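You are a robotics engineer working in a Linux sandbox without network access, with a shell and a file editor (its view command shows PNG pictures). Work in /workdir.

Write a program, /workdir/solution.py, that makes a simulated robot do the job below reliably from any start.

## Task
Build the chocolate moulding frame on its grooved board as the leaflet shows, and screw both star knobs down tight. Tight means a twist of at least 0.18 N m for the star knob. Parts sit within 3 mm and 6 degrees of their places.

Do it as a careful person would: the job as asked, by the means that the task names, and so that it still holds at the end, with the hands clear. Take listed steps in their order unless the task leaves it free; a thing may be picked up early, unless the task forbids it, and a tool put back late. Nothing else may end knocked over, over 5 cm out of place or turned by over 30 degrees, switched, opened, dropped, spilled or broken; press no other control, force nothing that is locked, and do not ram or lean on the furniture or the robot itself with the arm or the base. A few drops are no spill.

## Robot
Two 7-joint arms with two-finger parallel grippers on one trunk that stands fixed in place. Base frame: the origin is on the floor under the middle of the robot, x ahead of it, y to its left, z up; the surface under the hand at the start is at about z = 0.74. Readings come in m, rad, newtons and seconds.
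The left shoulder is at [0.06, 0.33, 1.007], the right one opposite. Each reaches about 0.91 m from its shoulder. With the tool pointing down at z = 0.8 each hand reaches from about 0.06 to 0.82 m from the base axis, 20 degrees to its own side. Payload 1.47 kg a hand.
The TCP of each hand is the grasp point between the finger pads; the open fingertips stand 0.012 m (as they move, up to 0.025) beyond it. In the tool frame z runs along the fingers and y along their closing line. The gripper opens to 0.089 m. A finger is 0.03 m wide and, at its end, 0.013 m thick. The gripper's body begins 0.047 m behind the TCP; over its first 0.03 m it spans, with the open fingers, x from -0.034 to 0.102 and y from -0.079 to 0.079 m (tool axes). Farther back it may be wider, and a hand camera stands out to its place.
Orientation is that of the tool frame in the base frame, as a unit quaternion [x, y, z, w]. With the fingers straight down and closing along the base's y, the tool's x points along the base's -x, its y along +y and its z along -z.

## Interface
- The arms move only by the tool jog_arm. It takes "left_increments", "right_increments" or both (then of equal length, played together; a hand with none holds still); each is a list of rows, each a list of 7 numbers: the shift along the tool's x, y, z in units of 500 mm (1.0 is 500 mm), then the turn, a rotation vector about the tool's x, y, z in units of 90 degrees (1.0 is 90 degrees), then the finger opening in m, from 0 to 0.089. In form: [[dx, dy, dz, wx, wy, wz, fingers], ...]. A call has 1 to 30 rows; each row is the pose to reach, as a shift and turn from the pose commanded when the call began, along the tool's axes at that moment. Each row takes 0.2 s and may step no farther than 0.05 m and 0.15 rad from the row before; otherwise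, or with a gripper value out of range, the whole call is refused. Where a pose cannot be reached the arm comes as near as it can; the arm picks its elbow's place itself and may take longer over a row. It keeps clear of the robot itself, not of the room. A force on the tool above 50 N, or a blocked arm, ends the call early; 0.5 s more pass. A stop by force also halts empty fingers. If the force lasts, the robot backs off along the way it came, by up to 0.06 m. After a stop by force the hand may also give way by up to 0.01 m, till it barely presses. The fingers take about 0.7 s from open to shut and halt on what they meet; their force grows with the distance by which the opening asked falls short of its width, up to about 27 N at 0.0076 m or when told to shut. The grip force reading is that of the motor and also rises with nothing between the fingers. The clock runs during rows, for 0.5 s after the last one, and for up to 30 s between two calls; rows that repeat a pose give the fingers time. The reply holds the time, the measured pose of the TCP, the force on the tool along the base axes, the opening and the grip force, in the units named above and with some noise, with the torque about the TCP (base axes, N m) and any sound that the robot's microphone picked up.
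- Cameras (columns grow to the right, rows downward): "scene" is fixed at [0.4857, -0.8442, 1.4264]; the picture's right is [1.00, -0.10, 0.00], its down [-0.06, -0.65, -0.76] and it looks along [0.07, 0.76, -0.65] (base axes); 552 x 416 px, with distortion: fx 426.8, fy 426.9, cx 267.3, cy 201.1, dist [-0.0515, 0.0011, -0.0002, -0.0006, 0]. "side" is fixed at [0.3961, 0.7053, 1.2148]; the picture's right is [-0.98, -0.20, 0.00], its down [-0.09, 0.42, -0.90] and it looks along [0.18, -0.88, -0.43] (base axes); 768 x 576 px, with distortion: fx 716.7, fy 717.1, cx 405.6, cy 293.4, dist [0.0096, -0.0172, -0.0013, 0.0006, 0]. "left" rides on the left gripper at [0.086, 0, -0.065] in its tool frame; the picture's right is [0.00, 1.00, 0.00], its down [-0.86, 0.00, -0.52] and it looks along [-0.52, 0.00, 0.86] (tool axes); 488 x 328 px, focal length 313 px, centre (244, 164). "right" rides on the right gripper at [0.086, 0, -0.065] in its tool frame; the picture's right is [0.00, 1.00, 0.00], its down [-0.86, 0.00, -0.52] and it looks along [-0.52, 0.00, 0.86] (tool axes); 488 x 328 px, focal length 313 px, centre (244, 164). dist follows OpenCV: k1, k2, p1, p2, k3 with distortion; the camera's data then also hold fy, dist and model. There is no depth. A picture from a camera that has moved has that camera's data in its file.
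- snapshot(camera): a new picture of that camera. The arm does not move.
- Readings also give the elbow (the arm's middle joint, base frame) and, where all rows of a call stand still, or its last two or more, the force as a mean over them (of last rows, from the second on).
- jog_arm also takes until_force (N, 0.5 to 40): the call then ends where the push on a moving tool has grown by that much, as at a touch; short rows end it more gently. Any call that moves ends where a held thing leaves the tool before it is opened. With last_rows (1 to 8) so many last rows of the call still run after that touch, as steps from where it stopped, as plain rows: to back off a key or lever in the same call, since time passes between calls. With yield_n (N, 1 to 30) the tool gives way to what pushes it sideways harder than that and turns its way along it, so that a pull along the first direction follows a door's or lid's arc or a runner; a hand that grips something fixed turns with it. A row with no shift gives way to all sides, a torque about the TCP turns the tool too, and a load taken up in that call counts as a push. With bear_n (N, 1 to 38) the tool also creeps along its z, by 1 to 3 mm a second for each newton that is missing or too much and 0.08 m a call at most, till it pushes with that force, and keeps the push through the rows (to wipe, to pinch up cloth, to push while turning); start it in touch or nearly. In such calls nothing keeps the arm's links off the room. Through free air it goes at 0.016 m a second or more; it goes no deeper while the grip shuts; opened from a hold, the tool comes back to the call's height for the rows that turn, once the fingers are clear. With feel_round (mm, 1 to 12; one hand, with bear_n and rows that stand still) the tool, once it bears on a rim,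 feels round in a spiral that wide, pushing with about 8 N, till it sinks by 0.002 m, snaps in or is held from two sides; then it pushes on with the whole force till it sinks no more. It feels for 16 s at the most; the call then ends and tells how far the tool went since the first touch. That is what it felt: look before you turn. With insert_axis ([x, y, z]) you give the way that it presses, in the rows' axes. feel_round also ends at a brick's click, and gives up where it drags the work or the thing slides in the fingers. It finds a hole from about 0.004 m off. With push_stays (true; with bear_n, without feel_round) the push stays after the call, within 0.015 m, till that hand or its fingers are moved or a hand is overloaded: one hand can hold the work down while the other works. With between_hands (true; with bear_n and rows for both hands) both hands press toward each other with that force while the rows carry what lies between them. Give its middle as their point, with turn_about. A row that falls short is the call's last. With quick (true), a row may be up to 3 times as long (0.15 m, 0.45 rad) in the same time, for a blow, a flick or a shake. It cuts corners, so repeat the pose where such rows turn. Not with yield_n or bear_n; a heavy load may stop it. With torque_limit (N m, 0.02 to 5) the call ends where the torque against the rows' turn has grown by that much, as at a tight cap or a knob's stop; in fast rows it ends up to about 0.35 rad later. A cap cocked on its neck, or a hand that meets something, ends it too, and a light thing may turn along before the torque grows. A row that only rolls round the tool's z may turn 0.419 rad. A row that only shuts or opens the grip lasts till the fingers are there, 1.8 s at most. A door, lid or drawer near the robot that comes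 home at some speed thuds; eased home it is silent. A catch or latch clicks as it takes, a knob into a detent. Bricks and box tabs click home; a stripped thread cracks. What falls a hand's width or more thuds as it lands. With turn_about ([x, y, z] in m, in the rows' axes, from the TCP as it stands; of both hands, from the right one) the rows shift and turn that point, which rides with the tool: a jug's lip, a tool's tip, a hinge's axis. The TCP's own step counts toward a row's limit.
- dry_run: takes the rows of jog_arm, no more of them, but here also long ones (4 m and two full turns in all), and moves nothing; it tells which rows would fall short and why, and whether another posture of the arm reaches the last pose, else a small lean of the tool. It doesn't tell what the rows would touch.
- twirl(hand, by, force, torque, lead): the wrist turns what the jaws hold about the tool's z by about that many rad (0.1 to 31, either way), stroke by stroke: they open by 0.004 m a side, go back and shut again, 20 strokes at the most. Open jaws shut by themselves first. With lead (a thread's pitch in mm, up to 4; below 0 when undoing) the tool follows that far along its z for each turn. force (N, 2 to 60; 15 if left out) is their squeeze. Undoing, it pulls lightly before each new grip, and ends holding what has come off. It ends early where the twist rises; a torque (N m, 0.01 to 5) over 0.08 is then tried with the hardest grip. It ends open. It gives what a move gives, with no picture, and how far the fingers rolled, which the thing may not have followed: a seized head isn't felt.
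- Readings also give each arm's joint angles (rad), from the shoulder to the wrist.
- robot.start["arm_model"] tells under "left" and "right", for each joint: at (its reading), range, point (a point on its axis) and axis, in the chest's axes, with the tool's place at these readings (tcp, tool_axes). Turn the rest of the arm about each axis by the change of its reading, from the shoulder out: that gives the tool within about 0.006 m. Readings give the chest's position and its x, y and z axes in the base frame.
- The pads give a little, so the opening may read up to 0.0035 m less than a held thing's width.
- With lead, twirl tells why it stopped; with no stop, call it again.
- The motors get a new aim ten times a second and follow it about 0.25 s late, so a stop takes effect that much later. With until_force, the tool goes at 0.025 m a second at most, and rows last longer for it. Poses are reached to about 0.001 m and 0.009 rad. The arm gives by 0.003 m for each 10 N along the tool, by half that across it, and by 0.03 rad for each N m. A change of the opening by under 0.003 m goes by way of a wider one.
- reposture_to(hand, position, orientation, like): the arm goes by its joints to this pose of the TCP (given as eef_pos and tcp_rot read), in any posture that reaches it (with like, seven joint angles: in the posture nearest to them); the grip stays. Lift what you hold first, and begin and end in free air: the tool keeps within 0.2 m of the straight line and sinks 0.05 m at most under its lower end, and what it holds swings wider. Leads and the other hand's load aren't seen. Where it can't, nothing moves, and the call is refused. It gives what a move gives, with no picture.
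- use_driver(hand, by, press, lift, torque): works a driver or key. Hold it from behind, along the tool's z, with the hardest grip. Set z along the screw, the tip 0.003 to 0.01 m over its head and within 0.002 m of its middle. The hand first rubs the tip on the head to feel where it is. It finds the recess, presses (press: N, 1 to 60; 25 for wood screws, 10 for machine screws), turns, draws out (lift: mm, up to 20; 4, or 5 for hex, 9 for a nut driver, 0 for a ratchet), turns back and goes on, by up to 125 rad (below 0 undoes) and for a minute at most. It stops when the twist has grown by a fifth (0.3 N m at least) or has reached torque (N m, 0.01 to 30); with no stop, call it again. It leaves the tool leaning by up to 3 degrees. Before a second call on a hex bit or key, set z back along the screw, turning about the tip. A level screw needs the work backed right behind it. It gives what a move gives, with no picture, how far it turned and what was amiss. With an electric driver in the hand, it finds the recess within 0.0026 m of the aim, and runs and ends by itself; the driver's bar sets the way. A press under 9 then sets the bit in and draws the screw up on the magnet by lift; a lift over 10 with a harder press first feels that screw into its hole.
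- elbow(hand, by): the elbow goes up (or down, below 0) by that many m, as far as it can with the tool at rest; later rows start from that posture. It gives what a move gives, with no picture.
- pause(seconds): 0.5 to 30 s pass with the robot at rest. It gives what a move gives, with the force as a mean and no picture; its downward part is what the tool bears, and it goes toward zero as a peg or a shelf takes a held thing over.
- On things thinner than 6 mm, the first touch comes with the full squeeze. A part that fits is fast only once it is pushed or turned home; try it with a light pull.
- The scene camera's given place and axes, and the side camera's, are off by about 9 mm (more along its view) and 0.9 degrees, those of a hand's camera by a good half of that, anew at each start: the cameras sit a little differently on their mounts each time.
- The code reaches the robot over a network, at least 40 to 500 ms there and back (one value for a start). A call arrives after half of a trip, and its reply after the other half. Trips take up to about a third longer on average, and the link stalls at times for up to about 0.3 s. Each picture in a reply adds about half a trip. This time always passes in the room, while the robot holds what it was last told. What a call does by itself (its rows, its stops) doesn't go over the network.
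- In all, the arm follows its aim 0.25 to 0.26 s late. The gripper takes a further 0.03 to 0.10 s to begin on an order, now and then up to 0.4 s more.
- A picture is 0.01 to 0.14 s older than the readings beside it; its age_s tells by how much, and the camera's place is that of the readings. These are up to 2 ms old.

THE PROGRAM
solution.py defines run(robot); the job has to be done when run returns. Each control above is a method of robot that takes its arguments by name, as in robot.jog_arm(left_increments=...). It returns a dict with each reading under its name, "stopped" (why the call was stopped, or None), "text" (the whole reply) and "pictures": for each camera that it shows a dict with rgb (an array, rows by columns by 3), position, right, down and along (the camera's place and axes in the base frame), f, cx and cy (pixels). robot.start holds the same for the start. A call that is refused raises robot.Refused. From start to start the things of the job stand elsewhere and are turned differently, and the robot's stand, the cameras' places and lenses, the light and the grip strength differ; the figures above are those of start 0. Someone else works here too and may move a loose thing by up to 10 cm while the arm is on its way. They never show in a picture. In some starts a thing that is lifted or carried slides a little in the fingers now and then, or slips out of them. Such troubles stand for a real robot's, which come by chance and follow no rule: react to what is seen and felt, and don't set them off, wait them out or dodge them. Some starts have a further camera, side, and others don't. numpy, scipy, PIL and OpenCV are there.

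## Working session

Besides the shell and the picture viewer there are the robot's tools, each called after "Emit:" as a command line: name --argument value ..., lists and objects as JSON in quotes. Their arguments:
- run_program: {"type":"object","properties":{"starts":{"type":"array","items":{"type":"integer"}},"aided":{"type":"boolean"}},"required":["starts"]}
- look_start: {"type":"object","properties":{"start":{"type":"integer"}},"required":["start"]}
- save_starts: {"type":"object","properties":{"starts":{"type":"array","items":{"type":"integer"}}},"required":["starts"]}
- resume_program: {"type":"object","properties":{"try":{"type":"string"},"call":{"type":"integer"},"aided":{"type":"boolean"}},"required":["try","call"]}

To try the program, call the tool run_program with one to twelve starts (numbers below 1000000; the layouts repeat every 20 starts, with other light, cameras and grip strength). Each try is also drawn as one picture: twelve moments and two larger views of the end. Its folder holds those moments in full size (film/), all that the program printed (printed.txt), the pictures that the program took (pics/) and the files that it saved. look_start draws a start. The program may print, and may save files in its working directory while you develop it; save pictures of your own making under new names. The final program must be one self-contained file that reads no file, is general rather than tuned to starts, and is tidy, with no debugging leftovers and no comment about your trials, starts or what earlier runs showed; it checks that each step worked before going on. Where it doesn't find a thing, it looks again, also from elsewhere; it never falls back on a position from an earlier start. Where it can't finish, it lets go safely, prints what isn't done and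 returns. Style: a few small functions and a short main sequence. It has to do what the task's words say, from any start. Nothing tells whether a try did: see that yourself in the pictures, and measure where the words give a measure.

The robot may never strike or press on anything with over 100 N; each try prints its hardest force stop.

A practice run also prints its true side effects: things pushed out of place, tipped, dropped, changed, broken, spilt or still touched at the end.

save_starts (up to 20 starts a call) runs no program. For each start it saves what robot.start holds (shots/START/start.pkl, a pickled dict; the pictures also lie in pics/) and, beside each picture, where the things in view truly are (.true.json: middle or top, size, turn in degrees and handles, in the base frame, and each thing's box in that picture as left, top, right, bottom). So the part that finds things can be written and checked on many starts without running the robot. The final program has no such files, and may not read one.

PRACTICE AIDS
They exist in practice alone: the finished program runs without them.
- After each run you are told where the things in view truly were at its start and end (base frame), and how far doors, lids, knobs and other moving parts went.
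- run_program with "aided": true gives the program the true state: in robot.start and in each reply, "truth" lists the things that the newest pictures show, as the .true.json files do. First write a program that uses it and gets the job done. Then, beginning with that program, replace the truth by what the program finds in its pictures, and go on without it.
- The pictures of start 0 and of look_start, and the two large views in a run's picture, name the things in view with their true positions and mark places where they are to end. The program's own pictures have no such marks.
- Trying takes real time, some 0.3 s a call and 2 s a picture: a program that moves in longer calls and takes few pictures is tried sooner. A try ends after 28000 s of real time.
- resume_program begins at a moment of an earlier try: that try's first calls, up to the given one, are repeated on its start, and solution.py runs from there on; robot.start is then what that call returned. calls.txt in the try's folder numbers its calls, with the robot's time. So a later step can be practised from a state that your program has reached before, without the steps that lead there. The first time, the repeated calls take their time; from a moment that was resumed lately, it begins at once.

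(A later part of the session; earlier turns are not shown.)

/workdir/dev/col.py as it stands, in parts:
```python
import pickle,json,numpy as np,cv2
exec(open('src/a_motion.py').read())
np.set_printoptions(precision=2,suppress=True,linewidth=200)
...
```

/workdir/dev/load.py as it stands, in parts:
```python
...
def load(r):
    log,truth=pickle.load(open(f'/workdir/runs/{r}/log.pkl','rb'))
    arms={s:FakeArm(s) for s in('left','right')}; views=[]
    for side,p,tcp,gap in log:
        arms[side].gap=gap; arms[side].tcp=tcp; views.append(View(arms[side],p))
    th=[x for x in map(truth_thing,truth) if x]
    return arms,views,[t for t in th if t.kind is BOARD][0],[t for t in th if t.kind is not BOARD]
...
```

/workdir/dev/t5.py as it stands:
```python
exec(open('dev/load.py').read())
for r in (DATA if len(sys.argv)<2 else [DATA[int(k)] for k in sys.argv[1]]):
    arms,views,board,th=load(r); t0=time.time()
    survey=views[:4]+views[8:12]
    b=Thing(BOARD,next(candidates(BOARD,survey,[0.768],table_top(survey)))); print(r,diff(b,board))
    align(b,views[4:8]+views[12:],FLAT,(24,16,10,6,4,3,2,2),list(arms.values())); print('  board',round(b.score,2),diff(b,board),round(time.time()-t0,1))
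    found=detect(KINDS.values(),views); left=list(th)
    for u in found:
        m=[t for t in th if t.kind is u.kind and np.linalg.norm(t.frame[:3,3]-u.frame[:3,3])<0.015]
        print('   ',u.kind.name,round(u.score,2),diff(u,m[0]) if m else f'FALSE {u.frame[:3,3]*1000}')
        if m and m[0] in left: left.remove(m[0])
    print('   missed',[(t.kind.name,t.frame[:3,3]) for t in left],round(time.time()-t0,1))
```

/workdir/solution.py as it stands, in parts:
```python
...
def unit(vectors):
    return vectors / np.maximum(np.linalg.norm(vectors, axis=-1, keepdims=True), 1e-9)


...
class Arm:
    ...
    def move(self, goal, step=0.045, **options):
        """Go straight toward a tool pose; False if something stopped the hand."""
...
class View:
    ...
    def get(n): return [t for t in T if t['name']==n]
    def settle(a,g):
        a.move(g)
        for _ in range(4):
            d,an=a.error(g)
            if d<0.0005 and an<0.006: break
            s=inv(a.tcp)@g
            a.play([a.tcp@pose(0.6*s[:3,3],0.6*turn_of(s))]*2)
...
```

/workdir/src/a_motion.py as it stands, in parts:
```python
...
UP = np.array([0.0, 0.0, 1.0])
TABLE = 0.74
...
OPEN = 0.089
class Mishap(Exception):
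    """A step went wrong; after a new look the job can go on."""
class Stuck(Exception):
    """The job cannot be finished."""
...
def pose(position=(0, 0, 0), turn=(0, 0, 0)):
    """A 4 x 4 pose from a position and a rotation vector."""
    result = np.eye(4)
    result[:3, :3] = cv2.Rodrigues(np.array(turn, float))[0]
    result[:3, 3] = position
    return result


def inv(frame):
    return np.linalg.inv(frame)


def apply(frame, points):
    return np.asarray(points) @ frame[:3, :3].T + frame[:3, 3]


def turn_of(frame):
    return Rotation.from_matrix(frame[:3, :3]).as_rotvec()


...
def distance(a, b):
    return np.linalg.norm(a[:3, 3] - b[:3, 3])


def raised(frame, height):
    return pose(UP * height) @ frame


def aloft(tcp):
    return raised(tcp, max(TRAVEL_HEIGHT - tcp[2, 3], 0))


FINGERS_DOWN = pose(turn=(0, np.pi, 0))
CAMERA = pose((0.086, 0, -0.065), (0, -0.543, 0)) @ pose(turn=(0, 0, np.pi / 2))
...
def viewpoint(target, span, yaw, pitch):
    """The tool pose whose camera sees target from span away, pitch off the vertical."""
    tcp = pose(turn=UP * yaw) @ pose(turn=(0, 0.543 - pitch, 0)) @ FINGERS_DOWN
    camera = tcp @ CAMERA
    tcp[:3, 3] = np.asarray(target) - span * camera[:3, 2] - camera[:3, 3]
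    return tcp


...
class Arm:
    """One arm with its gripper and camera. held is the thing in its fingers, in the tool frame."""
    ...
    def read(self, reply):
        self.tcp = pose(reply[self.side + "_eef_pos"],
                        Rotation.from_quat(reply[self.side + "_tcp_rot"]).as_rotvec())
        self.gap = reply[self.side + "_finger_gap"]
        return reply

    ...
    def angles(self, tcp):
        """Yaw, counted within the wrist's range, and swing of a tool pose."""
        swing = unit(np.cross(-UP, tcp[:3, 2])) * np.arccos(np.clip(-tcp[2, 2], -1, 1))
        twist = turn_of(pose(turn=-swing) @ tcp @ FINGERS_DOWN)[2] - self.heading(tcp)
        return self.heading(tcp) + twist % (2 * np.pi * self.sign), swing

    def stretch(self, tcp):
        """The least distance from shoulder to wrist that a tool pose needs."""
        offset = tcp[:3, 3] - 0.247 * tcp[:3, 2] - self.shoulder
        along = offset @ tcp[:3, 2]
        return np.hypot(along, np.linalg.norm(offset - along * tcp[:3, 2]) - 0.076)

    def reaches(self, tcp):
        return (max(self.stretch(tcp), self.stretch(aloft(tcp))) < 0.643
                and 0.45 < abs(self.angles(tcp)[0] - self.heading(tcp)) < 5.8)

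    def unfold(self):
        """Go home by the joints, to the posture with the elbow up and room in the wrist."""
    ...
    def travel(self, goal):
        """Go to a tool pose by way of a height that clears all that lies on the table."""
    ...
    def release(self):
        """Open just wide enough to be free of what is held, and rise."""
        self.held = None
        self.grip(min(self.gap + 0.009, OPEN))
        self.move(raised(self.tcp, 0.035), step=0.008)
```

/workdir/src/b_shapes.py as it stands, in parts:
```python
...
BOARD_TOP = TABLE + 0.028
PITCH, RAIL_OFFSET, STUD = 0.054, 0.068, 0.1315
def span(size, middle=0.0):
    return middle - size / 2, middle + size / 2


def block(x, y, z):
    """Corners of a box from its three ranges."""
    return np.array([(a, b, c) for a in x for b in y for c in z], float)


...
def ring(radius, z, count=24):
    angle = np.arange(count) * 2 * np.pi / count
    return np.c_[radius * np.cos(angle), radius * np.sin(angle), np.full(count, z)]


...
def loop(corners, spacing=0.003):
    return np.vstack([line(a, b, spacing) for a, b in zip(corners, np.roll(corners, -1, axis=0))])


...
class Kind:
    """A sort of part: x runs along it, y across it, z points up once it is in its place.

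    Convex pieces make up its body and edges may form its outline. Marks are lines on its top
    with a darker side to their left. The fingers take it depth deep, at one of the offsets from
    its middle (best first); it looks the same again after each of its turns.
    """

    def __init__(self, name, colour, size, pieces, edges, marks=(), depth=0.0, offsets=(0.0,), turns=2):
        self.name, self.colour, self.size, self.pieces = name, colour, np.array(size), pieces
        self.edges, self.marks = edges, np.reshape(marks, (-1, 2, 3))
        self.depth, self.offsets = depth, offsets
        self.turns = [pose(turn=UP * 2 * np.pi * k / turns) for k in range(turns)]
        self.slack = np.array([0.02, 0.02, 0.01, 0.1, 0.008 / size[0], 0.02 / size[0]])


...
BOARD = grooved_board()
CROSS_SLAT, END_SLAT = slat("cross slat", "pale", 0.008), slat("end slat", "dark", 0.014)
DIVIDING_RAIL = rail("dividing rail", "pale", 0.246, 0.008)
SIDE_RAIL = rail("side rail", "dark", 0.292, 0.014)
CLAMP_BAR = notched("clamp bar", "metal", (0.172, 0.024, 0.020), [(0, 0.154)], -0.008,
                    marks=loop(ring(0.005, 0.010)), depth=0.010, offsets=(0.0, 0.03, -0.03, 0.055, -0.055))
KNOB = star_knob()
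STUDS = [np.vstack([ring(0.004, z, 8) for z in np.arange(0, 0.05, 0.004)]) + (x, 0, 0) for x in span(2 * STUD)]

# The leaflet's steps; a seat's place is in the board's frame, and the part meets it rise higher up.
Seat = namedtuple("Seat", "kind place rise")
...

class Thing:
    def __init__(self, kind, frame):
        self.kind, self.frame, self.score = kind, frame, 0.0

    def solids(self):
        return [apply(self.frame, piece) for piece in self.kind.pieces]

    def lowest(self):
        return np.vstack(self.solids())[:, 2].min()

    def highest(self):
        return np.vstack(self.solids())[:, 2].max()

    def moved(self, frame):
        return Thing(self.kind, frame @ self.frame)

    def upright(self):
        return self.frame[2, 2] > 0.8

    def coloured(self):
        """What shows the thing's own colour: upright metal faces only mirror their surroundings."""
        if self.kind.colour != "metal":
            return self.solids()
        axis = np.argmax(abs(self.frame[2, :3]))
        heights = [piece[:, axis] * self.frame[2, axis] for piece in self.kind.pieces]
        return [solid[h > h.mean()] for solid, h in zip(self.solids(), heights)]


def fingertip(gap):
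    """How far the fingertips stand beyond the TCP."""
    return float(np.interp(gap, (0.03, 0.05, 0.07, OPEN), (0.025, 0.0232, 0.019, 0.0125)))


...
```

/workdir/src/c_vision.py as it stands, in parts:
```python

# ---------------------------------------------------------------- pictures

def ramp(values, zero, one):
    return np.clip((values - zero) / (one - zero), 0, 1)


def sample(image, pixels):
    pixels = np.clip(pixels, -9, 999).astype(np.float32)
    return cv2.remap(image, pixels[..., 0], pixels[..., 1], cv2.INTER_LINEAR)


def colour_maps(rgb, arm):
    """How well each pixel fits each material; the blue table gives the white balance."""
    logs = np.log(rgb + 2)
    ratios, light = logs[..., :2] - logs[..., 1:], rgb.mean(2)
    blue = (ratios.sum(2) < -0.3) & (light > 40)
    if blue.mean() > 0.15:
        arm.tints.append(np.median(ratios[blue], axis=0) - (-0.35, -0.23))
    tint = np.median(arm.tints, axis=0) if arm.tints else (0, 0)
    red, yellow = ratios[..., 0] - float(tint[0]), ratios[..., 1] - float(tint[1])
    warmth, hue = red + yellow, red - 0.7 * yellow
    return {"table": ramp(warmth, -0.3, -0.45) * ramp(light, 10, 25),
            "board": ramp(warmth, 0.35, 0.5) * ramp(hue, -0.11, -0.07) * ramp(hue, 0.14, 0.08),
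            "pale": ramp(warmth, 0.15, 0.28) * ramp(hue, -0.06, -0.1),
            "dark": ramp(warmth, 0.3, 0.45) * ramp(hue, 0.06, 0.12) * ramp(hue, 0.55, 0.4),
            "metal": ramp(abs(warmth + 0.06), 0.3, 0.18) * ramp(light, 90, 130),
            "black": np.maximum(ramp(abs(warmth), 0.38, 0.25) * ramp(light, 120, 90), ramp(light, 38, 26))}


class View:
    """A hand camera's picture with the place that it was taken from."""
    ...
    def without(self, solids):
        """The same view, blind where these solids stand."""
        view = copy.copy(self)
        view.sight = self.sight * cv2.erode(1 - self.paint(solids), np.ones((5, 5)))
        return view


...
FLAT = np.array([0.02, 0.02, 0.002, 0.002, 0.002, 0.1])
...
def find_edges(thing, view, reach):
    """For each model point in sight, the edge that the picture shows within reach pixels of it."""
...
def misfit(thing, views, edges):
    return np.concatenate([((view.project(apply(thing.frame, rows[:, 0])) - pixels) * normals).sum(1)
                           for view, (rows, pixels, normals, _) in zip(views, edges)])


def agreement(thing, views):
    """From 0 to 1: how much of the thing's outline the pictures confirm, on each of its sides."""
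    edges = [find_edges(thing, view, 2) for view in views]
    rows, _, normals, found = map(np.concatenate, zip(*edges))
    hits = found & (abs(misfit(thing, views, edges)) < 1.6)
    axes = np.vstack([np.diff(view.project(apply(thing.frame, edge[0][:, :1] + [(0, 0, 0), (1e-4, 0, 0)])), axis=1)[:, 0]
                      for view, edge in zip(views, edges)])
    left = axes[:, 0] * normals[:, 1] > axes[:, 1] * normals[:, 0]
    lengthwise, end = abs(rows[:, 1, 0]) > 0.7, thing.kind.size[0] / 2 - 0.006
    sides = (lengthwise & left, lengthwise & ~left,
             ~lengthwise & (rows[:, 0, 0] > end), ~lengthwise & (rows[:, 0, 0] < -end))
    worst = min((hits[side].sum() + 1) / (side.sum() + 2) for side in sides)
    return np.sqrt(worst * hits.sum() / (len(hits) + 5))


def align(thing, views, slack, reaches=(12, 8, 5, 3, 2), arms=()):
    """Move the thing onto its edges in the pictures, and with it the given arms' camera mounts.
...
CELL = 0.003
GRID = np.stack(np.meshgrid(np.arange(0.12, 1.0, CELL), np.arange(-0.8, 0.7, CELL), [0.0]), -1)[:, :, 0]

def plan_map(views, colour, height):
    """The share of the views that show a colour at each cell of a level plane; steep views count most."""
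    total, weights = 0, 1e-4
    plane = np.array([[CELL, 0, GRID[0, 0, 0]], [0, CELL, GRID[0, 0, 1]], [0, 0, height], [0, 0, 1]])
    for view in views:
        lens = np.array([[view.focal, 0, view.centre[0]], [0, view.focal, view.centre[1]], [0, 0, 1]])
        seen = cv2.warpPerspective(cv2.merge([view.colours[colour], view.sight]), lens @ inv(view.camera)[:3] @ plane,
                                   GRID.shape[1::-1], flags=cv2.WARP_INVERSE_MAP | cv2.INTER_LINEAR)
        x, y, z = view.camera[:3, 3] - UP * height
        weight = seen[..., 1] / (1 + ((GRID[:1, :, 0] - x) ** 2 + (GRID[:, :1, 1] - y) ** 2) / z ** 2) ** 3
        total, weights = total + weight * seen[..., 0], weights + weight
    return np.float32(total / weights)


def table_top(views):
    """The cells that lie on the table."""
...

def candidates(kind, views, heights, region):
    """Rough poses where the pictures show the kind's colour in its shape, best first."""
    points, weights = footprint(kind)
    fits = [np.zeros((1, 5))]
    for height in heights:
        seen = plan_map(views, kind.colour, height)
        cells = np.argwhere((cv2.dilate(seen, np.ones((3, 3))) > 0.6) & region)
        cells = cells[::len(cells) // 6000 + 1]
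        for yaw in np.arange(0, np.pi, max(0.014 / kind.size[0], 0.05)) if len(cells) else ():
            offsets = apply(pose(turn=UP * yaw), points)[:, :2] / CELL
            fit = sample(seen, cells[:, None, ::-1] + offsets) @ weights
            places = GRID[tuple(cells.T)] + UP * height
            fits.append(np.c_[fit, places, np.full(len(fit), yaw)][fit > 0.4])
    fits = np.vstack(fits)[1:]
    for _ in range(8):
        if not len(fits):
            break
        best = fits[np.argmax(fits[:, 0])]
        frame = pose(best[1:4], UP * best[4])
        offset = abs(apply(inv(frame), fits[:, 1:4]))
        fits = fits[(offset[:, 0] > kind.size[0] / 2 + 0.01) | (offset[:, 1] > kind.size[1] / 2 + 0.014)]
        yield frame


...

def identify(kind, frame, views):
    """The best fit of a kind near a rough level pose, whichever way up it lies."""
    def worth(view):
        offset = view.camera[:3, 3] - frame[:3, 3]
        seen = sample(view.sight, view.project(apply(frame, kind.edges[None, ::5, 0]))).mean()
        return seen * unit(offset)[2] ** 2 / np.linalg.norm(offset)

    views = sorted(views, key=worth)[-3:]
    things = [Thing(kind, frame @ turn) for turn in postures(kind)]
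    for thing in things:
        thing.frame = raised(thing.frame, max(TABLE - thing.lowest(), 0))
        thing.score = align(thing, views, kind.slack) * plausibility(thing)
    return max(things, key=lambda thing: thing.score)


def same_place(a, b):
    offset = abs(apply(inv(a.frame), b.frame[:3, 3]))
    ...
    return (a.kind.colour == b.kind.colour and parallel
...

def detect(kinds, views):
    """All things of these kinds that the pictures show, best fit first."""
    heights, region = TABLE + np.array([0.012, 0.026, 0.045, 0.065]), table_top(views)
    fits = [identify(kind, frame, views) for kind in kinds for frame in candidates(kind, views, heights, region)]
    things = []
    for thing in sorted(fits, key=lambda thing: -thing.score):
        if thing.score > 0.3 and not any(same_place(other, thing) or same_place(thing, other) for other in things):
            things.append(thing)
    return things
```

```bash
cd /workdir && python3 - <<'E'
s=open('src/b_shapes.py').read()
s=s.replace('''    its middle (best first); it looks the same again after each of its turns.
    """

    def __init__(self, name, colour, size, pieces, edges, marks=(), depth=0.0, offsets=(0.0,), turns=2):''','''    its middle (best first), where it is less high by its lips. Each of its turns leaves it the same.
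    """

    def __init__(self, name, colour, size, pieces, edges, marks=(), depth=0.0, offsets=(0.0,), lips=0.0, turns=2):''')
s=s.replace("self.depth, self.offsets = depth, offsets","self.depth, self.offsets, self.lips = depth, offsets, lips")
s=s.replace('''[(0, 0.154)], -0.008,
                    marks=loop(ring(0.005, 0.010)), depth=0.010, offsets=(0.0, 0.03, -0.03, 0.055, -0.055))''','''[(0, 0.154)], -0.008, lips=0.008,
                    marks=loop(ring(0.005, 0.010)), depth=0.010, offsets=(0.0, 0.03, -0.03, 0.055, -0.055))''')
a=s.index("# The leaflet's steps"); b=s.index("class Thing")
s=s[:a]+'''# A seat: its step in the leaflet, its x, y, z and yaw on the board, and how far its part sinks into it.
Seat = namedtuple("Seat", "step kind place drop")
SEATS = [*[Seat(2, END_SLAT if abs(k) == 2 else CROSS_SLAT, (k * PITCH, 0, 0.011, np.pi / 2), 0.004)
           for k in range(-2, 3)],
         *[Seat(3, SIDE_RAIL if k else DIVIDING_RAIL, (0, k * RAIL_OFFSET, 0.013, 0), 0.026) for k in (1, 0, -1)],
         *[Seat(4, CLAMP_BAR, (k * STUD, 0, 0.028, np.pi / 2), 0.022) for k in (1, -1)],
         *[Seat(5, KNOB, (k * STUD, 0, 0.050, 0), 0.010) for k in (1, -1)]]


'''+s[b:]
open('src/b_shapes.py','w').write(s)
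s=open('src/a_motion.py').read()
s=s.replace('''        return (max(self.stretch(tcp), self.stretch(aloft(tcp))) < 0.643
''','''        wrist = apply(tcp, (0, 0, -0.247))
        return (max(self.stretch(tcp), self.stretch(aloft(tcp))) < 0.643 and wrist[0] > 0.19
''')
s=s.replace("raised(self.tcp, 0.035), step=0.008","raised(self.tcp, 0.045), step=0.008")
open('src/a_motion.py','w').write(s)
s=open('src/c_vision.py').read()
s=s.replace('''            "board": ramp(''','''            "wood": ramp(warmth, 0.15, 0.3),
            "board": ramp(''')
s=s.replace("def candidates(kind, views, heights, region):\n    \"\"\"Rough poses where the pictures show the kind's colour in its shape, best first.\"\"\"","def candidates(kind, colour, views, heights, region):\n    \"\"\"Rough poses where the pictures show a colour in the kind's shape, best first.\"\"\"")
s=s.replace("plan_map(views, kind.colour, height)","plan_map(views, colour, height)")
s=s.replace('''    fits = [identify(kind, frame, views) for kind in kinds for frame in candidates(kind, views, heights, region)]''','''    fits = [identify(kind, frame, views) for kind in kinds
            for frame in candidates(kind, kind.colour, views, heights, region)]''')
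s=s.replace('''def agreement(thing, views):''','''def confirmed(things, view):
    """The share of the things' lines in sight that a picture shows where they should be."""
    edges = [find_edges(thing, view, 4) for thing in things]
    hits = np.concatenate([edge[3] & (abs(misfit(thing, [view], [edge])) < 3) for thing, edge in zip(things, edges)])
    return hits.sum() / (len(hits) + 5)


def agreement(thing, views):''')
s=s.replace('''def identify(kind, frame, views):
    """The best fit of a kind near a rough level pose, whichever way up it lies."""
''','''def identify(kind, frame, views):
    """The best fit of a kind near a rough pose, whichever way up it lies."""
''')
open('src/c_vision.py','w').write(s)
s=open('dev/t5.py').read()
s=s.replace("candidates(BOARD,survey","candidates(BOARD,'wood',survey")
open('dev/t5.py','w').write(s)
E
cat > src/d_bench.py <<'E'


# ---------------------------------------------------------------- keeping track of the table

SURE = 0.55
NEAR = np.array([0.002, 0.002, 0.001, 0.005, 0.005, 0.015])


def photo(arm, scale=1.0):
    return View(arm, arm.robot.snapshot(camera=arm.side)["pictures"][arm.side], scale)


def yaw_of(frame):
    return np.arctan2(frame[1, 0], frame[0, 0])


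class Bench:
    """The arms and what they have seen: the board, its filled seats and the loose parts."""

    def __init__(self, robot):
        self.arms = [Arm(robot, side) for side in ("left", "right")]
        self.board, self.filled, self.loose = None, [], []
        self.overview, self.surveys = [], 0

    def seated(self, seat):
        return Thing(seat.kind, self.board.frame @ pose(seat.place[:3], UP * seat.place[3]))

    def things(self):
        return [self.seated(seat) for seat in self.filled] + self.loose

    def others(self, thing):
        return [other for other in self.things() if not same_place(thing, other)]

    def on_board(self, thing):
        points = apply(inv(self.board.frame) @ thing.frame, thing.kind.edges[:, 0])
        return ((abs(points[:, :2]) < BOARD.size[:2] / 2).all(1) & (points[:, 2] > 0)).any()

    def obstacles(self, thing):
        """Points on all that a hand at this thing could meet."""
        top = block(np.linspace(*span(0.316), 40), np.linspace(*span(0.2), 26), [0])
        return np.vstack([apply(self.board.frame, np.vstack([top, *STUDS]))]
                         + [apply(other.frame, other.kind.edges[:, 0]) for other in self.others(thing)])

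    def unhidden(self, thing, views):
        """The views, blind wherever something else may hide the thing."""
        solids = [solid for other in self.others(thing) if other.highest() > thing.highest() - 0.004
                  for solid in other.solids()]
        return [view.without(solids) for view in views]

    def use(self, arm):
        """Send the other arm out of this one's way."""
        for other in self.arms:
            if other is not arm:
                other.travel(other.home)
        return arm

    def look(self, arm, tcp):
        self.use(arm).opening = OPEN
        arm.travel(tcp)
        return photo(arm)

    def around(self, thing):
        """Two close views of a thing, from both its sides as far as an arm gets there."""
        middle, away = thing.frame[:3, 3], 0.19 + 0.25 * thing.kind.size[0]
        arms = sorted(self.arms, key=lambda arm: np.linalg.norm(arm.shoulder - middle))
        for pitch, arm, side in product((0.4, 0.25, 0.55, 0.1, 0.7, -0.05, 0.85, -0.2), arms, (0, 1, 0.5, 1.5)):
            poses = [viewpoint(middle, away, yaw_of(thing.frame) + (side + 0.5) * np.pi, p) for p in (pitch - 0.7, pitch)]
            if all(map(arm.reaches, poses)) and (side % 1 == 0 or thing.kind is KNOB or pitch < 0):
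                return [self.look(arm, tcp) for tcp in poses]
        raise Mishap(f"no camera gets near the {thing.kind.name}")

    def sweep(self):
        """Pictures of the whole table from above, from other places each time."""
        shift = 0.03 * np.sin(2.0 * self.surveys)
        self.surveys += 1
        stops = ((0.42, 0.38), (0.58, 0.38), (0.74, 0.38), (0.74, 0.1), (0.58, 0.1), (0.42, 0.1))
        self.overview = [self.look(arm, viewpoint((x + shift, y * arm.sign + shift, TABLE), 0.42, np.pi, 0))
                         for arm in self.arms for x, y in stops]

    def calibrate(self, board):
        """Fit the board and the mounts of both cameras to views from all round it."""
        views = []
        for arm in self.arms[::-1]:
            for away, yaw, pitch in ((0.25, 4.0, 0.75), (0.27, 2.9, 0.45), (0.3, 1.57, 0.1), (0.26, 0.2, 0.7)):
                poses = [viewpoint(board.frame[:3, 3] + (0, arm.sign * shift, 0), away, yaw * arm.sign, pitch)
                         for shift in np.arange(0, 0.2, 0.02)]
                views += [self.look(arm, tcp) for tcp in poses if arm.reaches(tcp)][:1] if False else \
                    [self.look(arm, tcp) for tcp in list(filter(arm.reaches, poses))[:1]]
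        for arm in self.arms:
            arm.mount = np.eye(4)
        align(board, views, FLAT, (24, 16, 10, 6, 4, 3, 2, 2), self.arms)

    def find_board(self):
        known = [self.board.frame] if self.board else []
        rough = list(candidates(BOARD, "wood", self.overview, [BOARD_TOP], table_top(self.overview)))
        boards = [Thing(BOARD, frame) for frame in known + rough[:3]]
        if not boards:
            raise Mishap("the board is not in sight")
        board = max(boards, key=lambda board: align(board, self.overview, FLAT, (16, 10, 6, 4, 2)))
        ahead = self.board.frame[:3, 0] if self.board else (0, 1, 0)
        board.frame = max((board.frame @ turn for turn in BOARD.turns), key=lambda frame: frame[:3, 0] @ ahead)
        if not self.board:
            self.calibrate(board)
            if board.score < 0.7:
                raise Mishap("the board doesn't fit its pictures")
        self.board = board

    def survey(self):
        """Find everything anew, and make sure that the uppermost seated parts are still in place."""
        self.sweep()
        self.find_board()
        self.loose = []
        for seat in [seat for seat in self.filled if seat.step == self.filled[-1].step]:
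            if not self.holds(seat):
                self.filled.remove(seat)
        seated = [solid for seat in self.filled for solid in self.seated(seat).solids()]
        wanted = [seat.kind for seat in SEATS if seat not in self.filled]
        found = detect(dict.fromkeys(wanted), [view.without(seated) for view in self.overview])
        self.loose = [thing for k, thing in enumerate(found)
                      if sum(better.kind is thing.kind for better in found[:k]) < wanted.count(thing.kind)]

    def refit_board(self, views):
        board = Thing(BOARD, self.board.frame)
        if align(board, self.unhidden(board, views), NEAR, (6, 4, 2, 2)) > 0.4:
            self.board = board

    def sits(self, thing, seat):
        """Whether a fitted thing lies in a seat, to 2.5 mm all along its length."""
        ends = apply(inv(self.seated(seat).frame) @ thing.frame, block(span(thing.kind.size[0]), [0], [0]))
        if thing.kind is KNOB:
            ends = ends.mean(0)
        else:
            ends[:, 0] = abs(ends[:, 0]) - thing.kind.size[0] / 2
        return thing.kind is seat.kind and thing.score > 0.45 and thing.frame[2, 2] > 0.99 and abs(ends).max() < 0.0025

    def holds(self, seat):
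        """Look whether a seat holds its part."""
        expected = self.seated(seat)
        views = self.around(expected)
        self.refit_board([view.without(expected.solids()) for view in views])
        return self.sits(identify(seat.kind, self.seated(seat).frame, self.unhidden(expected, views)), seat)

    def inspect(self, part):
        """A close fit of a loose part, which takes its place in the list."""
        views = self.unhidden(part, self.around(part))
        fit = identify(part.kind, part.frame, views)
        if fit.score < SURE:
            fit = max([fit] + detect([part.kind], views), key=lambda thing: thing.score)
        if fit.score < SURE:
            raise Mishap(f"the {part.kind.name} is not where it was seen")
        self.loose[self.loose.index(part)] = fit
        return fit

    def next_part(self, seat):
        """What lies astray on the board comes first, else the part nearest to the seat."""
        strays = [thing for thing in self.loose if self.on_board(thing)]
        if strays:
            return self.inspect(max(strays, key=Thing.highest))
        parts = [thing for thing in self.loose if thing.kind is seat.kind]
        if not parts:
            raise Mishap(f"no {seat.kind.name} is in sight")
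        return self.inspect(min(parts, key=lambda thing: distance(thing.frame, self.seated(seat).frame)))
E
python3 - <<'E'
s=open('/workdir/src/d_bench.py').read()
s=s.replace('''                views += [self.look(arm, tcp) for tcp in poses if arm.reaches(tcp)][:1] if False else \\
                    [self.look(arm, tcp) for tcp in list(filter(arm.reaches, poses))[:1]]
''','''                views += [self.look(arm, tcp) for tcp in list(filter(arm.reaches, poses))[:1]]
''')
open('/workdir/src/d_bench.py','w').write(s)
E
cat > src/e_grips.py <<'E'


# ---------------------------------------------------------------- choosing grips

# hold is the tool's pose in the part's frame. The fingers may come at it leant, and right it as they shut.
Grip = namedtuple("Grip", "arm hold leant width opening")
QUARTERS = [pose(turn=(k * np.pi / 2, 0, 0)) for k in range(4)]


def upper_side(frame):
    """The quarter turn about its length that points a part's frame most nearly up."""
    return max(QUARTERS, key=lambda turn: (frame @ turn)[2, 2])


def section(kind, side):
    """Width and height where the fingers take a part from this side."""
    return abs(side[:3, :3].T @ (kind.size - UP * kind.lips))[1:]


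def hold_on(kind, side, offset, pitch=0.0, lean=0.0):
    """The tool in a part's frame: offset toward the camera's side, pitch raises that side."""
    height = section(kind, side)[1]
    depth = min(kind.depth, height - 0.002)
    pads = pose(UP * kind.lips / 2) @ side @ pose((-offset, 0, (height - depth) / 2), (lean, 0, 0))
    tips = pose(UP * (0.015 * abs(np.sin(pitch)) - depth / 2), (0, pitch, 0))
    return pads @ tips @ FINGERS_DOWN @ pose(-UP * fingertip(0))


def crowding(tcp, opening, points):
    """A cost that grows as the hand comes within 3 mm of the points."""
    x, y, z = apply(inv(tcp), points).T
    tip, inner = fingertip(opening), opening / 2
    hand = ((span(0.030), (inner, inner + 0.011), tip), (span(0.032), (inner, inner + 0.015), tip - 0.012),
            (span(0.036), (inner, inner + 0.028), -0.012), ((-0.034, 0.11), (-1, 0.079), -0.047))
    room = min(np.max([back - x, x - front, near - abs(y), abs(y) - far, z - end], axis=0).min()
               for (back, front), (near, far), end in hand)
    return 1e5 * max(0.003 - room, 0) ** 2


def seat_pose(arm, hold, target, start):
    """The tool pose that brings a held part to its target with the least turn from start, if any."""
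    poses = filter(arm.reaches, (target.frame @ turn @ hold for turn in target.kind.turns))
    return min(poses, key=lambda tcp: abs(arm.angles(tcp)[0] - arm.angles(start)[0]), default=None)


def choose_grip(bench, part, seat, chance):
    """The easiest grip that lifts the part and, where that can be, also serves to seat it."""
    kind, side, target = part.kind, upper_side(part.frame), bench.seated(seat)
    here, there, width = bench.obstacles(part), bench.obstacles(target), section(kind, side)[0]
    best = np.inf, None
    for lean, pitch, (rank, offset), turn, arm in product(
            (0, 0.16, -0.16, 0.3, -0.3, 0.44, -0.44), (0, 0.15, -0.15, 0.3, -0.3, 0.45, 0.6),
            enumerate(kind.offsets), kind.turns, bench.arms):
        cost = 0.15 * rank + abs(pitch) + 3 * abs(lean) + chance()
        if cost > best[0] or (lean and abs(offset) > 0.03):
            continue
        hold, leant = (hold_on(kind, side @ turn, offset, pitch, angle) for angle in (0, lean))
        tcp = part.frame @ leant
        if not arm.reaches(tcp):
            continue
        cost += arm.stretch(tcp) + 3 * max((tcp @ CAMERA)[0, 3] - bench.board.frame[0, 3] - 0.22, 0)
        if not part.upright():
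            cost += 9 * (offset < 0.02)
        elif kind is seat.kind:
            end = None if kind is KNOB and pitch else seat_pose(arm, hold, target, tcp)
            cost += 4 if end is None else min(0.2 * abs(arm.angles(end)[0] - arm.angles(tcp)[0])
                                              + crowding(end, width + 0.006, there), 4)
        for play in (0.013, 0.007):
            opening = width + play + kind.depth * abs(lean)
            total = cost - 30 * play + 0.4 + crowding(tcp, opening, here)
            if total < best[0]:
                best = total, Grip(arm, hold, leant, width, opening)
    if not best[1]:
        raise Stuck(f"the {kind.name} is out of reach")
    return best[1]


def free_spot(bench, arm):
    """A tool pose that sets the held part down on bare table, near the board."""
    bare = np.uint8(plan_map(bench.overview, "table", TABLE) > 0.7)
    for thing in [bench.board] + bench.things():
        outline = (np.vstack(thing.solids()) - GRID[0, 0])[:, :2] / CELL
        cv2.fillConvexPoly(bare, cv2.convexHull(np.int32(outline)), 0)
    room = cv2.distanceTransform(bare, cv2.DIST_L2, 3) * CELL
    part = arm.held.moved(arm.tcp)
    side = upper_side(part.frame)
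    spine = block(np.linspace(-0.5, 0.5, 12) * part.kind.size[0], [0], [0])
    for margin in (0.045, 0.03, 0.018):
        places = GRID[::3, ::3][room[::3, ::3] > margin]
        for place, turn in product(places[np.argsort(np.linalg.norm(places - bench.board.frame[:3, 3], axis=1))],
                                   (0, 0.4, -0.4, 0.8, -0.8, 1.2, -1.2, 1.57, -1.57)):
            level = pose(place, UP * (yaw_of(part.frame) + turn))
            if sample(room, (apply(level, spine) - GRID[0, 0])[None, :, :2] / CELL).min() > margin:
                rested = Thing(part.kind, level @ inv(side))
                tcp = raised(rested.frame, TABLE - rested.lowest()) @ inv(arm.held.frame)
                if arm.reaches(tcp):
                    return tcp
    raise Stuck(f"there is no room to put the {part.kind.name} down")
E
cat > dev/t6.py <<'E'
# offline grip planning on the true layouts
exec(open('dev/load.py').read())
import json
def layout(s):
    th={}
    for f in glob.glob(f'shots/{s}/pics/*.true.json'):
        for t in json.load(open(f))['things']: th[(t['name'],tuple(t['centre']))]=t
    th=[x for x in map(truth_thing,th.values()) if x]
    class R: start=pickle.load(open(f'shots/{s}/start.pkl','rb'))
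    b=Bench(R); b.board=[t for t in th if t.kind is BOARD][0]; b.loose=[t for t in th if t.kind is not BOARD]
    if b.board.frame[1,0]<0: b.board.frame=b.board.frame@BOARD.turns[1]
    return b
if __name__=='__main__':
  for s in map(int,sys.argv[1:]):
    b=layout(s); out=[]; t0=time.time()
    b.look=lambda arm,tcp:(arm.side[0],tcp)
    for seat in SEATS:
        p=min([t for t in b.loose if t.kind is seat.kind],key=lambda t:distance(t.frame,b.seated(seat).frame))
        b.around(p); b.around(b.seated(seat))
        g=choose_grip(b,p,seat,lambda:0); tcp=p.frame@g.leant
        e=seat_pose(g.arm,g.hold,b.seated(seat),tcp) if p.upright() else None
        h=inv(g.hold); pitch=np.arcsin(-h[2,0]*np.sign(h[0,0]))if p.kind is not KNOB else np.arccos(min(-h[2,2],1)); lean=np.linalg.norm(turn_of(inv(g.hold)@g.leant))
        txt=f"{p.kind.name[0]}{p.kind.name.split()[1][0]}:{g.arm.side[0]}{-(g.hold[:3,3]+0.025*g.hold[:3,2])@g.hold[:3,0]*-1000:.0f}"
        if abs(pitch)>.01: txt+=f" p{pitch:.2f}"
        if lean>.01: txt+=f" L{lean:.2f}"
        c=crowding(tcp,g.opening,b.obstacles(p))
        if c>0.1: txt+=f" crowd{c:.1f}"
        if g.opening-g.width<0.012: txt+=" tight"
        if e is None: txt+=" RELAY"
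        else:
            d=abs(g.arm.angles(e)[0]-g.arm.angles(tcp)[0]); c=crowding(e,g.width+.006,b.obstacles(b.seated(seat)))
            if d>1.6: txt+=f" turn{d:.1f}"
            if c>0.1: txt+=f" seatcrowd{c:.1f}"
        out.append(txt); b.loose.remove(p); b.filled.append(seat)
    print(s,' | '.join(out),round(time.time()-t0,1))
E
export OMP_NUM_THREADS=1 OPENBLAS_NUM_THREADS=1; python3 dev/t6.py $(seq 0 19)
```

```text
0 es:r30 | cs:l-30 | cs:l30 | cs:l30 | es:l30 | sr:r80 | dr:r80 | sr:r27 p0.15 L0.16 | cb:r-0 tight | cb:r-0 | sk:r-0 | sk:r-0 1.7
1 es:r28 p0.30 | cs:r30 | cs:l-30 | cs:l30 | es:l30 | sr:r80 | dr:r80 | sr:r27 L0.16 RELAY | cb:r-0 | cb:r-0 | sk:r-0 | sk:r-0 1.9
2 es:l-30 | cs:l30 | cs:l30 | cs:l30 | es:l30 | sr:r80 | dr:r80 | sr:r80 | cb:r-0 | cb:r-0 | sk:r-0 | sk:r-0 1.8
3 es:l30 | cs:l30 | cs:l30 | cs:l30 | es:l30 | sr:r80 | dr:r80 | sr:l79 p0.15 | cb:r-0 L0.30 crowd0.2 | cb:r-0 | sk:r-0 | sk:r-0 2.4
4 es:l30 turn1.7 | cs:l30 | cs:l30 | cs:l30 | es:l30 | sr:r80 | dr:l80 tight | sr:r80 | cb:r-0 | cb:r-0 | sk:r-0 | sk:r-0 2.0
5 es:l30 p0.15 L0.16 | cs:l-30 | cs:l30 | cs:l30 | es:l30 | sr:r80 | dr:r27 p0.15 L0.16 | sr:l27 p0.15 L0.44 | cb:r-0 | cb:r-0 | sk:r-0 L0.16 | sk:r-0 2.2
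6 es:l30 | cs:l30 | cs:l30 | cs:l30 | es:l30 | sr:r80 | dr:r80 | sr:r80 | cb:r-0 | cb:r-0 | sk:r-0 | sk:r-0 1.7
7 es:l30 | cs:l30 | cs:l30 | cs:l-30 | es:l30 | sr:l80 | dr:l80 | sr:l80 | cb:r-0 | cb:r-0 | sk:r-0 | sk:r-0 L0.16 1.7
8 es:l30 | cs:l30 | cs:l30 | cs:l30 | es:l30 | sr:r80 | dr:r80 | sr:r80 | cb:r-0 | cb:r-0 | sk:r-0 | sk:r-0 1.9
9 es:l30 | cs:l30 | cs:l30 | cs:l30 | es:l30 | sr:r80 | dr:r80 | sr:r25 p0.30 L0.30 | cb:r-0 | cb:r-0 | sk:r-0 | sk:r-0 1.7
10 es:l30 | cs:l30 | cs:l30 | cs:l30 | es:l30 | sr:l80 | dr:l27 L0.16 | sr:l27 L0.30 | cb:r-0 | cb:r-1 p0.30 turn1.7 seatcrowd0.2 | sk:r-0 | sk:r-0 2.5
11 es:l30 | cs:l30 | cs:l30 | cs:l30 | es:l30 | sr:r80 | dr:r80 | sr:r27 L0.16 | cb:r-0 | cb:r-0 | sk:r-0 | sk:r-0 1.7
12 es:l-30 | cs:l30 | cs:l30 | cs:l30 | es:l30 | sr:r80 | dr:r80 | sr:r27 L0.30 | cb:r30 | cb:r-0 | sk:r-0 | sk:r-0 2.0
13 es:l30 | cs:l30 | cs:l30 | cs:l28 p0.30 | es:l30 | sr:r80 | dr:r80 | sr:r80 | cb:r-0 | cb:r-0 | sk:r-0 | sk:r-0 2.1
14 es:l30 | cs:l30 | cs:l30 | cs:l30 | es:l30 | sr:r80 | dr:r80 | sr:r80 | cb:r-0 | cb:r-0 | sk:r-0 | sk:r-0 2.2
15 es:l30 | cs:l30 | cs:l30 | cs:l30 | es:l30 | sr:r80 | dr:r80 | sr:r80 | cb:r-0 | cb:r-0 | sk:r-0 L0.16 | sk:r-0 2.0
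16 es:l30 | cs:l30 | cs:l30 | cs:l30 | es:l30 | sr:r80 | dr:r80 | sr:r27 L0.16 | cb:r-0 | cb:r-0 | sk:r-0 | sk:r-0 2.0
17 es:r-30 | cs:r-30 | cs:l-30 | cs:l30 | es:l30 | sr:r80 | dr:r27 L0.16 | sr:r27 L0.30 | cb:r-0 | cb:r3 p-0.45 | sk:r-0 | sk:r-0 2.2
18 es:l-30 | cs:l30 | cs:l30 | cs:l30 | es:l30 | sr:r80 | dr:r80 | sr:r80 | cb:r-0 | cb:r-0 | sk:r-0 | sk:r-0 2.1
19 es:r30 | cs:r30 | cs:l-30 | cs:l-30 p-0.15 | es:l30 | sr:r80 | dr:l25 p0.30 L0.30 | sr:r79 p0.15 | cb:r-0 | cb:r-0 | sk:r-0 | sk:r-0 2.0
```

```bash
cd /workdir && cat > src/f_main.py <<'E'


# ---------------------------------------------------------------- handling

TWIST = 0.3
THREAD_PITCH = 1.25
MEETING = (0.45, 0.0, 0.98)


def close_on(arm, goal, width, name):
    """Feel the way to a tool pose and shut the fingers on something that wide."""
    start, opening = arm.tcp, arm.opening
    arm.move(goal, step=0.004, until_force=6)
    if distance(arm.tcp, goal) < 0.004:
        arm.grip(0.0)
        if abs(arm.gap - width) < 0.003:
            return
        arm.grip(max(opening, arm.gap + 0.006))
    arm.move(start, step=0.008)
    raise Mishap(f"the fingers didn't get hold of the {name}")


def grasp(bench, part, grip):
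    """Take hold of a part after a last look at it; gives the way out."""
    arm = bench.use(grip.arm)
    arm.opening = grip.opening
    out = unit(np.cross((part.frame @ grip.leant)[:3, 1], np.cross(UP, (part.frame @ grip.leant)[:3, 1])))
    arm.travel(pose(0.05 * out) @ part.frame @ grip.leant)
    view, = bench.unhidden(part, [photo(arm, 0.6)])
    align(part, [view], NEAR, (6, 4, 2))
    if confirmed([part], view) < 0.4:
        raise Mishap(f"the {part.kind.name} has been moved")
    goal = part.frame @ grip.leant
    arm.settle(pose(0.022 * out) @ goal)
    close_on(arm, goal, grip.width, part.kind.name)
    arm.held = Thing(part.kind, inv(grip.hold))
    bench.loose.remove(part)
    return out


def lift(arm, out):
    if not arm.move(pose(0.03 * out) @ arm.tcp, step=0.005, until_force=15):
        arm.release()
        raise Mishap("a part is caught and won't lift")


def look_in_hand(arm):
    """See how the held part sits in the fingers by now; gives the picture."""
    view = photo(arm, 0.5)
    closing = abs(arm.held.frame[1, :3])
    slack = np.r_[0.0005 + 0.005 * (1 - closing), 0.004 + 0.1 * closing]
    fits = []
    for along, deeper, pitch in ((0, 0, 0), *product((-0.008, 0, 0.008), (0, 0.005), (-0.25, 0, 0.25))):
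        slide = pose((along, 0, deeper + 0.018), (0, pitch, 0)) @ pose((0, 0, -0.018))
        fits.append(arm.held.moved(arm.tcp @ slide))
        align(fits[-1], [view], slack, (10, 6, 4, 2))
        fits[-1].score = confirmed(fits[-1:], view) - 0.05 * (len(fits) > 1)
        if fits[0].score > 0.8:
            break
    best = max(fits, key=lambda fit: fit.score)
    if best.score < 0.4:
        raise Mishap(f"the {best.kind.name} sits askew in the fingers")
    arm.held = best.moved(inv(arm.tcp))
    return view


def put_aside(bench, arm):
    goal = free_spot(bench, bench.use(arm))
    arm.travel(raised(goal, 0.03))
    arm.move(raised(goal, -0.004), step=0.003, until_force=6)
    bench.loose.append(arm.held.moved(arm.tcp))
    arm.release()


def board_unmoved(bench, view, held):
    things = [bench.board] + [bench.seated(seat) for seat in bench.filled]
    view = view.without(held.solids())
    return max(confirmed([thing], bench.unhidden(thing, [view])[0]) for thing in things[:1] + things[-1:]) > 0.4


def insert(bench, arm, seat):
    """Carry the held part to its seat and lower it in; False if this grip doesn't serve."""
    target = bench.seated(seat)
    for height in (0.07, seat.drop + 0.012, seat.drop + 0.005):
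        goal = seat_pose(arm, inv(arm.held.frame), target, arm.tcp)
        if goal is None or (seat.kind is KNOB and goal[2, 2] > -0.995):
            return False
        arm.settle(raised(goal, height))
        if height > seat.drop + 0.01:
            view = look_in_hand(arm)
            if not board_unmoved(bench, view, arm.held.moved(arm.tcp)):
                raise Mishap("the board has been moved")
    arm.move(raised(goal, -0.003), step=0.003, until_force=8)
    return True


def screw_down(bench, arm, seat):
    """Turn the gripped knob until it is tight."""
    arm.held = None
    for _ in range(6):
        reply = arm.read(arm.robot.twirl(hand=arm.side, by=25, lead=THREAD_PITCH, torque=TWIST))
        if reply["stopped"]:
            break
    arm.release()
    if "torque" not in str(reply["stopped"]):
        raise Mishap("the star knob didn't come tight")


def hand_over(bench, giver):
    """Pass the held part to the other hand, which takes it a quarter turn nearer to its top."""
    taker, = (arm for arm in bench.arms if arm is not giver)
    kind, upright = giver.held.kind, giver.held.frame
    facing = inv(upright) @ FINGERS_DOWN
    side = max((quarter @ turn for quarter in QUARTERS for turn in kind.turns),
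               key=lambda turn: np.trace(inv(turn) @ facing))
    tilt = pose(MEETING, (-giver.sign * np.pi / 4, 0, 0))
    turn = max(kind.turns[::-1], key=lambda turn: round((tilt @ turn @ inv(side))[1, 2] * taker.sign, 1))
    giver.travel(pose(MEETING) @ turn @ inv(side) @ inv(upright))
    giver.travel(tilt @ turn @ inv(side) @ inv(upright))
    look_in_hand(giver)
    part = giver.held.moved(giver.tcp)
    taken = side @ inv(turn) @ QUARTERS[giver.sign] @ turn @ kind.turns[1]
    apart = 0.085 - abs(inv(giver.held.frame)[0, 3])
    hold = hold_on(kind, taken, next(offset for offset in kind.offsets + (apart,) if offset >= max(apart, 0.02)))
    width = section(kind, taken)[0]
    taker.opening = width + 0.022
    taker.travel(part.frame @ hold @ pose(-UP * 0.12))
    taker.settle(part.frame @ hold @ pose(-UP * 0.03))
    close_on(taker, part.frame @ hold, width, kind.name)
    taker.held, giver.held = Thing(kind, inv(hold)), None
    giver.grip(giver.gap + 0.02)
    giver.move(giver.tcp @ pose(-UP * 0.1), step=0.015)
    bench.use(taker).travel(pose(MEETING) @ turn @ kind.turns[1] @ inv(taken) @ hold)
    return taker


def advance(bench, seat, chance):
    """Bring one part to the seat, or one move nearer to it."""
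    part = bench.next_part(seat)
    if seat.kind is not KNOB and bench.sits(part, seat):
        bench.loose.remove(part)
        bench.filled.append(seat)
        return
    grip = choose_grip(bench, part, seat, chance)
    arm = grip.arm
    lift(arm, grasp(bench, part, grip))
    while part.kind is not KNOB and arm.held.frame[2, 2] > -0.6:
        arm = hand_over(bench, arm)
    in_the_way = any(map(bench.on_board, bench.loose))
    if part.kind is not seat.kind or in_the_way or not insert(bench, arm, seat):
        put_aside(bench, arm)
        return
    if seat.kind is KNOB:
        screw_down(bench, arm, seat)
    else:
        arm.release()
    if not bench.holds(seat):
        raise Mishap(f"the {seat.kind.name} is not home in its place")
    bench.filled.append(seat)


def build(bench):
    """Fill the seats in the leaflet's order; after a mishap, free the hands and look at everything anew."""
    random, mishaps, lost = np.random.default_rng(0), [], True
    for _ in range(80):
        seat = next((seat for seat in SEATS if seat not in bench.filled), None)
        if seat is None:
            return
        if mishaps.count(seat) > 7:
            break
        try:
            if lost:
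                for arm in bench.arms:
                    if arm.held:
                        put_aside(bench, arm)
                bench.survey()
                lost = False
            else:
                advance(bench, seat, lambda: 0.3 * mishaps.count(seat) * random.random())
        except Mishap as why:
            print(f"{why}; looking again")
            mishaps.append(seat)
            lost = True
    raise Stuck("the tries are used up")


def run(robot):
    bench = Bench(robot)
    for arm in bench.arms:
        arm.unfold()
    try:
        build(bench)
        print("The frame is built and both star knobs are tight.")
    except (Stuck, robot.Refused) as why:
        print(f"Stopped: {why}. Not done:", ", ".join(seat.kind.name for seat in SEATS if seat not in bench.filled))
    for arm in bench.arms:
        arm.travel(arm.home)
E
cat > dev/log.py <<'E'


# ======== dev logging (never part of the final file)
import pickle, time, traceback
_run = run
def run(robot):
    np.set_printoptions(precision=1, suppress=True, linewidth=200)
    G = globals(); S = dict(truth=[], t=0, n=0, calls=0); LOG = []
    KINDS = {k.name: k for k in (CROSS_SLAT, END_SLAT, DIVIDING_RAIL, SIDE_RAIL, CLAMP_BAR, KNOB)}
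    def tthing(t):
        if t['name'] == 'grooved board': return Thing(BOARD, pose([*t['centre'][:2], BOARD_TOP], UP*np.radians(t['yaw'])))
        if t['name'] not in KINDS: return None
        return Thing(KINDS[t['name']], pose(t['centre'], UP*np.radians(t['yaw']+(90 if t['name'] == 'clamp bar' else 0)))@pose(turn=(np.radians(t['tilt']), 0, 0)))
    def vs(u):
        m = [x for x in map(tthing, S['truth']) if x and x.kind is u.kind]
        if not m: return ''
        t = min(m, key=lambda t: distance(t.frame, u.frame))
        d = (u.frame[:3, 3]-t.frame[:3, 3])@pose(turn=UP*yaw_of(u.frame))[:3, :3]*1000
        y = (np.degrees(yaw_of(u.frame)-yaw_of(t.frame))+90) % 180-90
        return f"err{d} yaw{y:.1f} tilt{np.degrees(np.arccos(min(u.frame[2,2],1))):.1f}/{np.degrees(np.arccos(min(t.frame[2,2],1))):.1f}"
    def say(*a): print(f"[{S['t']:.0f}s c{S['calls']} p{S['n']}]", *a)
    _read = Arm.read
    def read(self, reply):
        S['t'] = reply.get('time', 0); S['calls'] += 'text' in reply and reply is not robot.start; S['reply'] = reply
        if reply.get('stopped') and 'as much as was asked' not in reply['stopped']: say('STOP', reply['stopped'][:160])
        if reply.get('sound') or reply.get('sounds') or 'sound' in reply.get('text', '') and reply is not robot.start: say('SOUND', [l for l in reply['text'].split('\n') if 'sound' in l])
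        return _read(self, reply)
    Arm.read = read
    def photo_(arm, scale=1.0):
        r = robot.snapshot(camera=arm.side); S['truth'] = r.get('truth') or []; S['n'] += 1; S['calls'] += 1
        p = r['pictures'][arm.side]
        LOG.append(dict(side=arm.side, call=S['calls'], pic={k: v for k, v in p.items() if k != 'rgb'}, rgb=cv2.imencode('.png', p['rgb'])[1], tcp=arm.tcp, gap=arm.gap, mount=arm.mount, truth=S['truth'], scale=scale,
                        held=(arm.held.kind.name, arm.held.frame) if arm.held else None, why=[f.name for f in traceback.extract_stack()[-9:-1]]))
        return View(arm, p, scale)
    G['photo'] = photo_
    def wrap(owner, name, after):
        f = getattr(owner, name) if owner else G[name]
        def g(*a, **k):
            r = f(*a, **k); after(r, *a); return r
        if owner: setattr(owner, name, g)
        else: G[name] = g
    def surveyed(r, b):
        say('survey board', round(b.board.score, 2), vs(b.board), [np.r_[a.mount[:3, 3], turn_of(a.mount)]*1000 for a in b.arms])
        print('     ', '; '.join(f"{t.kind.name} {t.score:.2f} {np.round(t.frame[:3,3]*1000).astype(int)}{'' if t.upright() else ' LYING'}" for t in b.loose))
    wrap(Bench, 'survey', surveyed)
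    wrap(Bench, 'inspect', lambda r, b, p: say('inspect', r.kind.name, round(r.score, 2), vs(r)))
    wrap(Bench, 'refit_board', lambda r, b, v: say('  board', round(b.board.score, 2), vs(b.board)))
    def sat(r, b, t, seat):
        if distance(t.frame, b.seated(seat).frame) < 0.03: say('  sits', r, round(t.score, 2), (inv(b.seated(seat).frame)@t.frame)[:3, 3]*1000, vs(t), '| seat', vs(b.seated(seat)))
    wrap(Bench, 'sits', sat)
    wrap(None, 'choose_grip', lambda g, b, p, s, c: say('  grip', g.arm.side, 'hold', inv(g.hold)[:3, 3]*1000, 'pitch %.2f lean %.2f open %.0f' % (np.arccos(min(abs(g.hold[2, 2]), 1)), np.linalg.norm(turn_of(inv(g.hold)@g.leant)), g.opening*1000)))
    _conf = confirmed
    def conf(things, view):
        r = _conf(things, view); who = traceback.extract_stack()[-2].name
        if who == 'grasp': say('  hover', round(r, 2), vs(things[0]))
        elif who == 'look_in_hand': S.setdefault('ih', []).append(round(float(r), 2))
        else: S.setdefault('bu', []).append(round(float(r), 2))
        return r
    G['confirmed'] = conf
    _lih = look_in_hand
    def lih(arm):
        before = arm.held.frame; S['ih'] = []
        try: return _lih(arm)
        finally:
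            d = arm.held.frame@inv(before)
            say('  in hand', S['ih'][0], max(S['ih']), 'moved', (arm.held.frame-before)[:3, 3]*1000, 'pitch %.1f' % np.degrees(turn_of(d)[1]), vs(arm.held.moved(arm.tcp)))
    G['look_in_hand'] = lih
    def bu(r, *a): say('  board seen', S.pop('bu', None)) if not r or min(S.get('bu', [1])) < 0.6 else S.pop('bu', None)
    wrap(None, 'board_unmoved', bu)
    wrap(None, 'close_on', lambda r, arm, goal, w, n: say('  shut gap %.1f off' % (arm.gap*1000), (inv(goal)@arm.tcp)[:3, 3]*1000))
    wrap(None, 'insert', lambda r, b, arm, seat: say('  inserted', r, 'part at', (inv(b.seated(seat).frame)@arm.tcp@arm.held.frame)[:3, 3]*1000, S['reply'][arm.side+'_wrist_force']) if arm.held else 0)
    wrap(None, 'put_aside', lambda r, b, arm: say('  put aside', b.loose[-1].frame[:3, 3]*1000))
    wrap(None, 'hand_over', lambda r, b, arm: say('  handed over to', r.side, S['reply'][r.side+'_joint angles']))
    t0 = time.time()
    try: (EXPERIMENT if 'EXPERIMENT' in G else _run)(robot)
    except Exception: traceback.print_exc(file=__import__('sys').stdout)
    say('end, real', round(time.time()-t0), 'cpu', round(time.process_time()))
    pickle.dump(LOG, open('log.pkl', 'wb'))
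    print(' '*1500)
E
cat src/*.py dev/log.py > solution.py && python3 -c "import solution" && wc -l solution.py
```

```text
1163 solution.py
```

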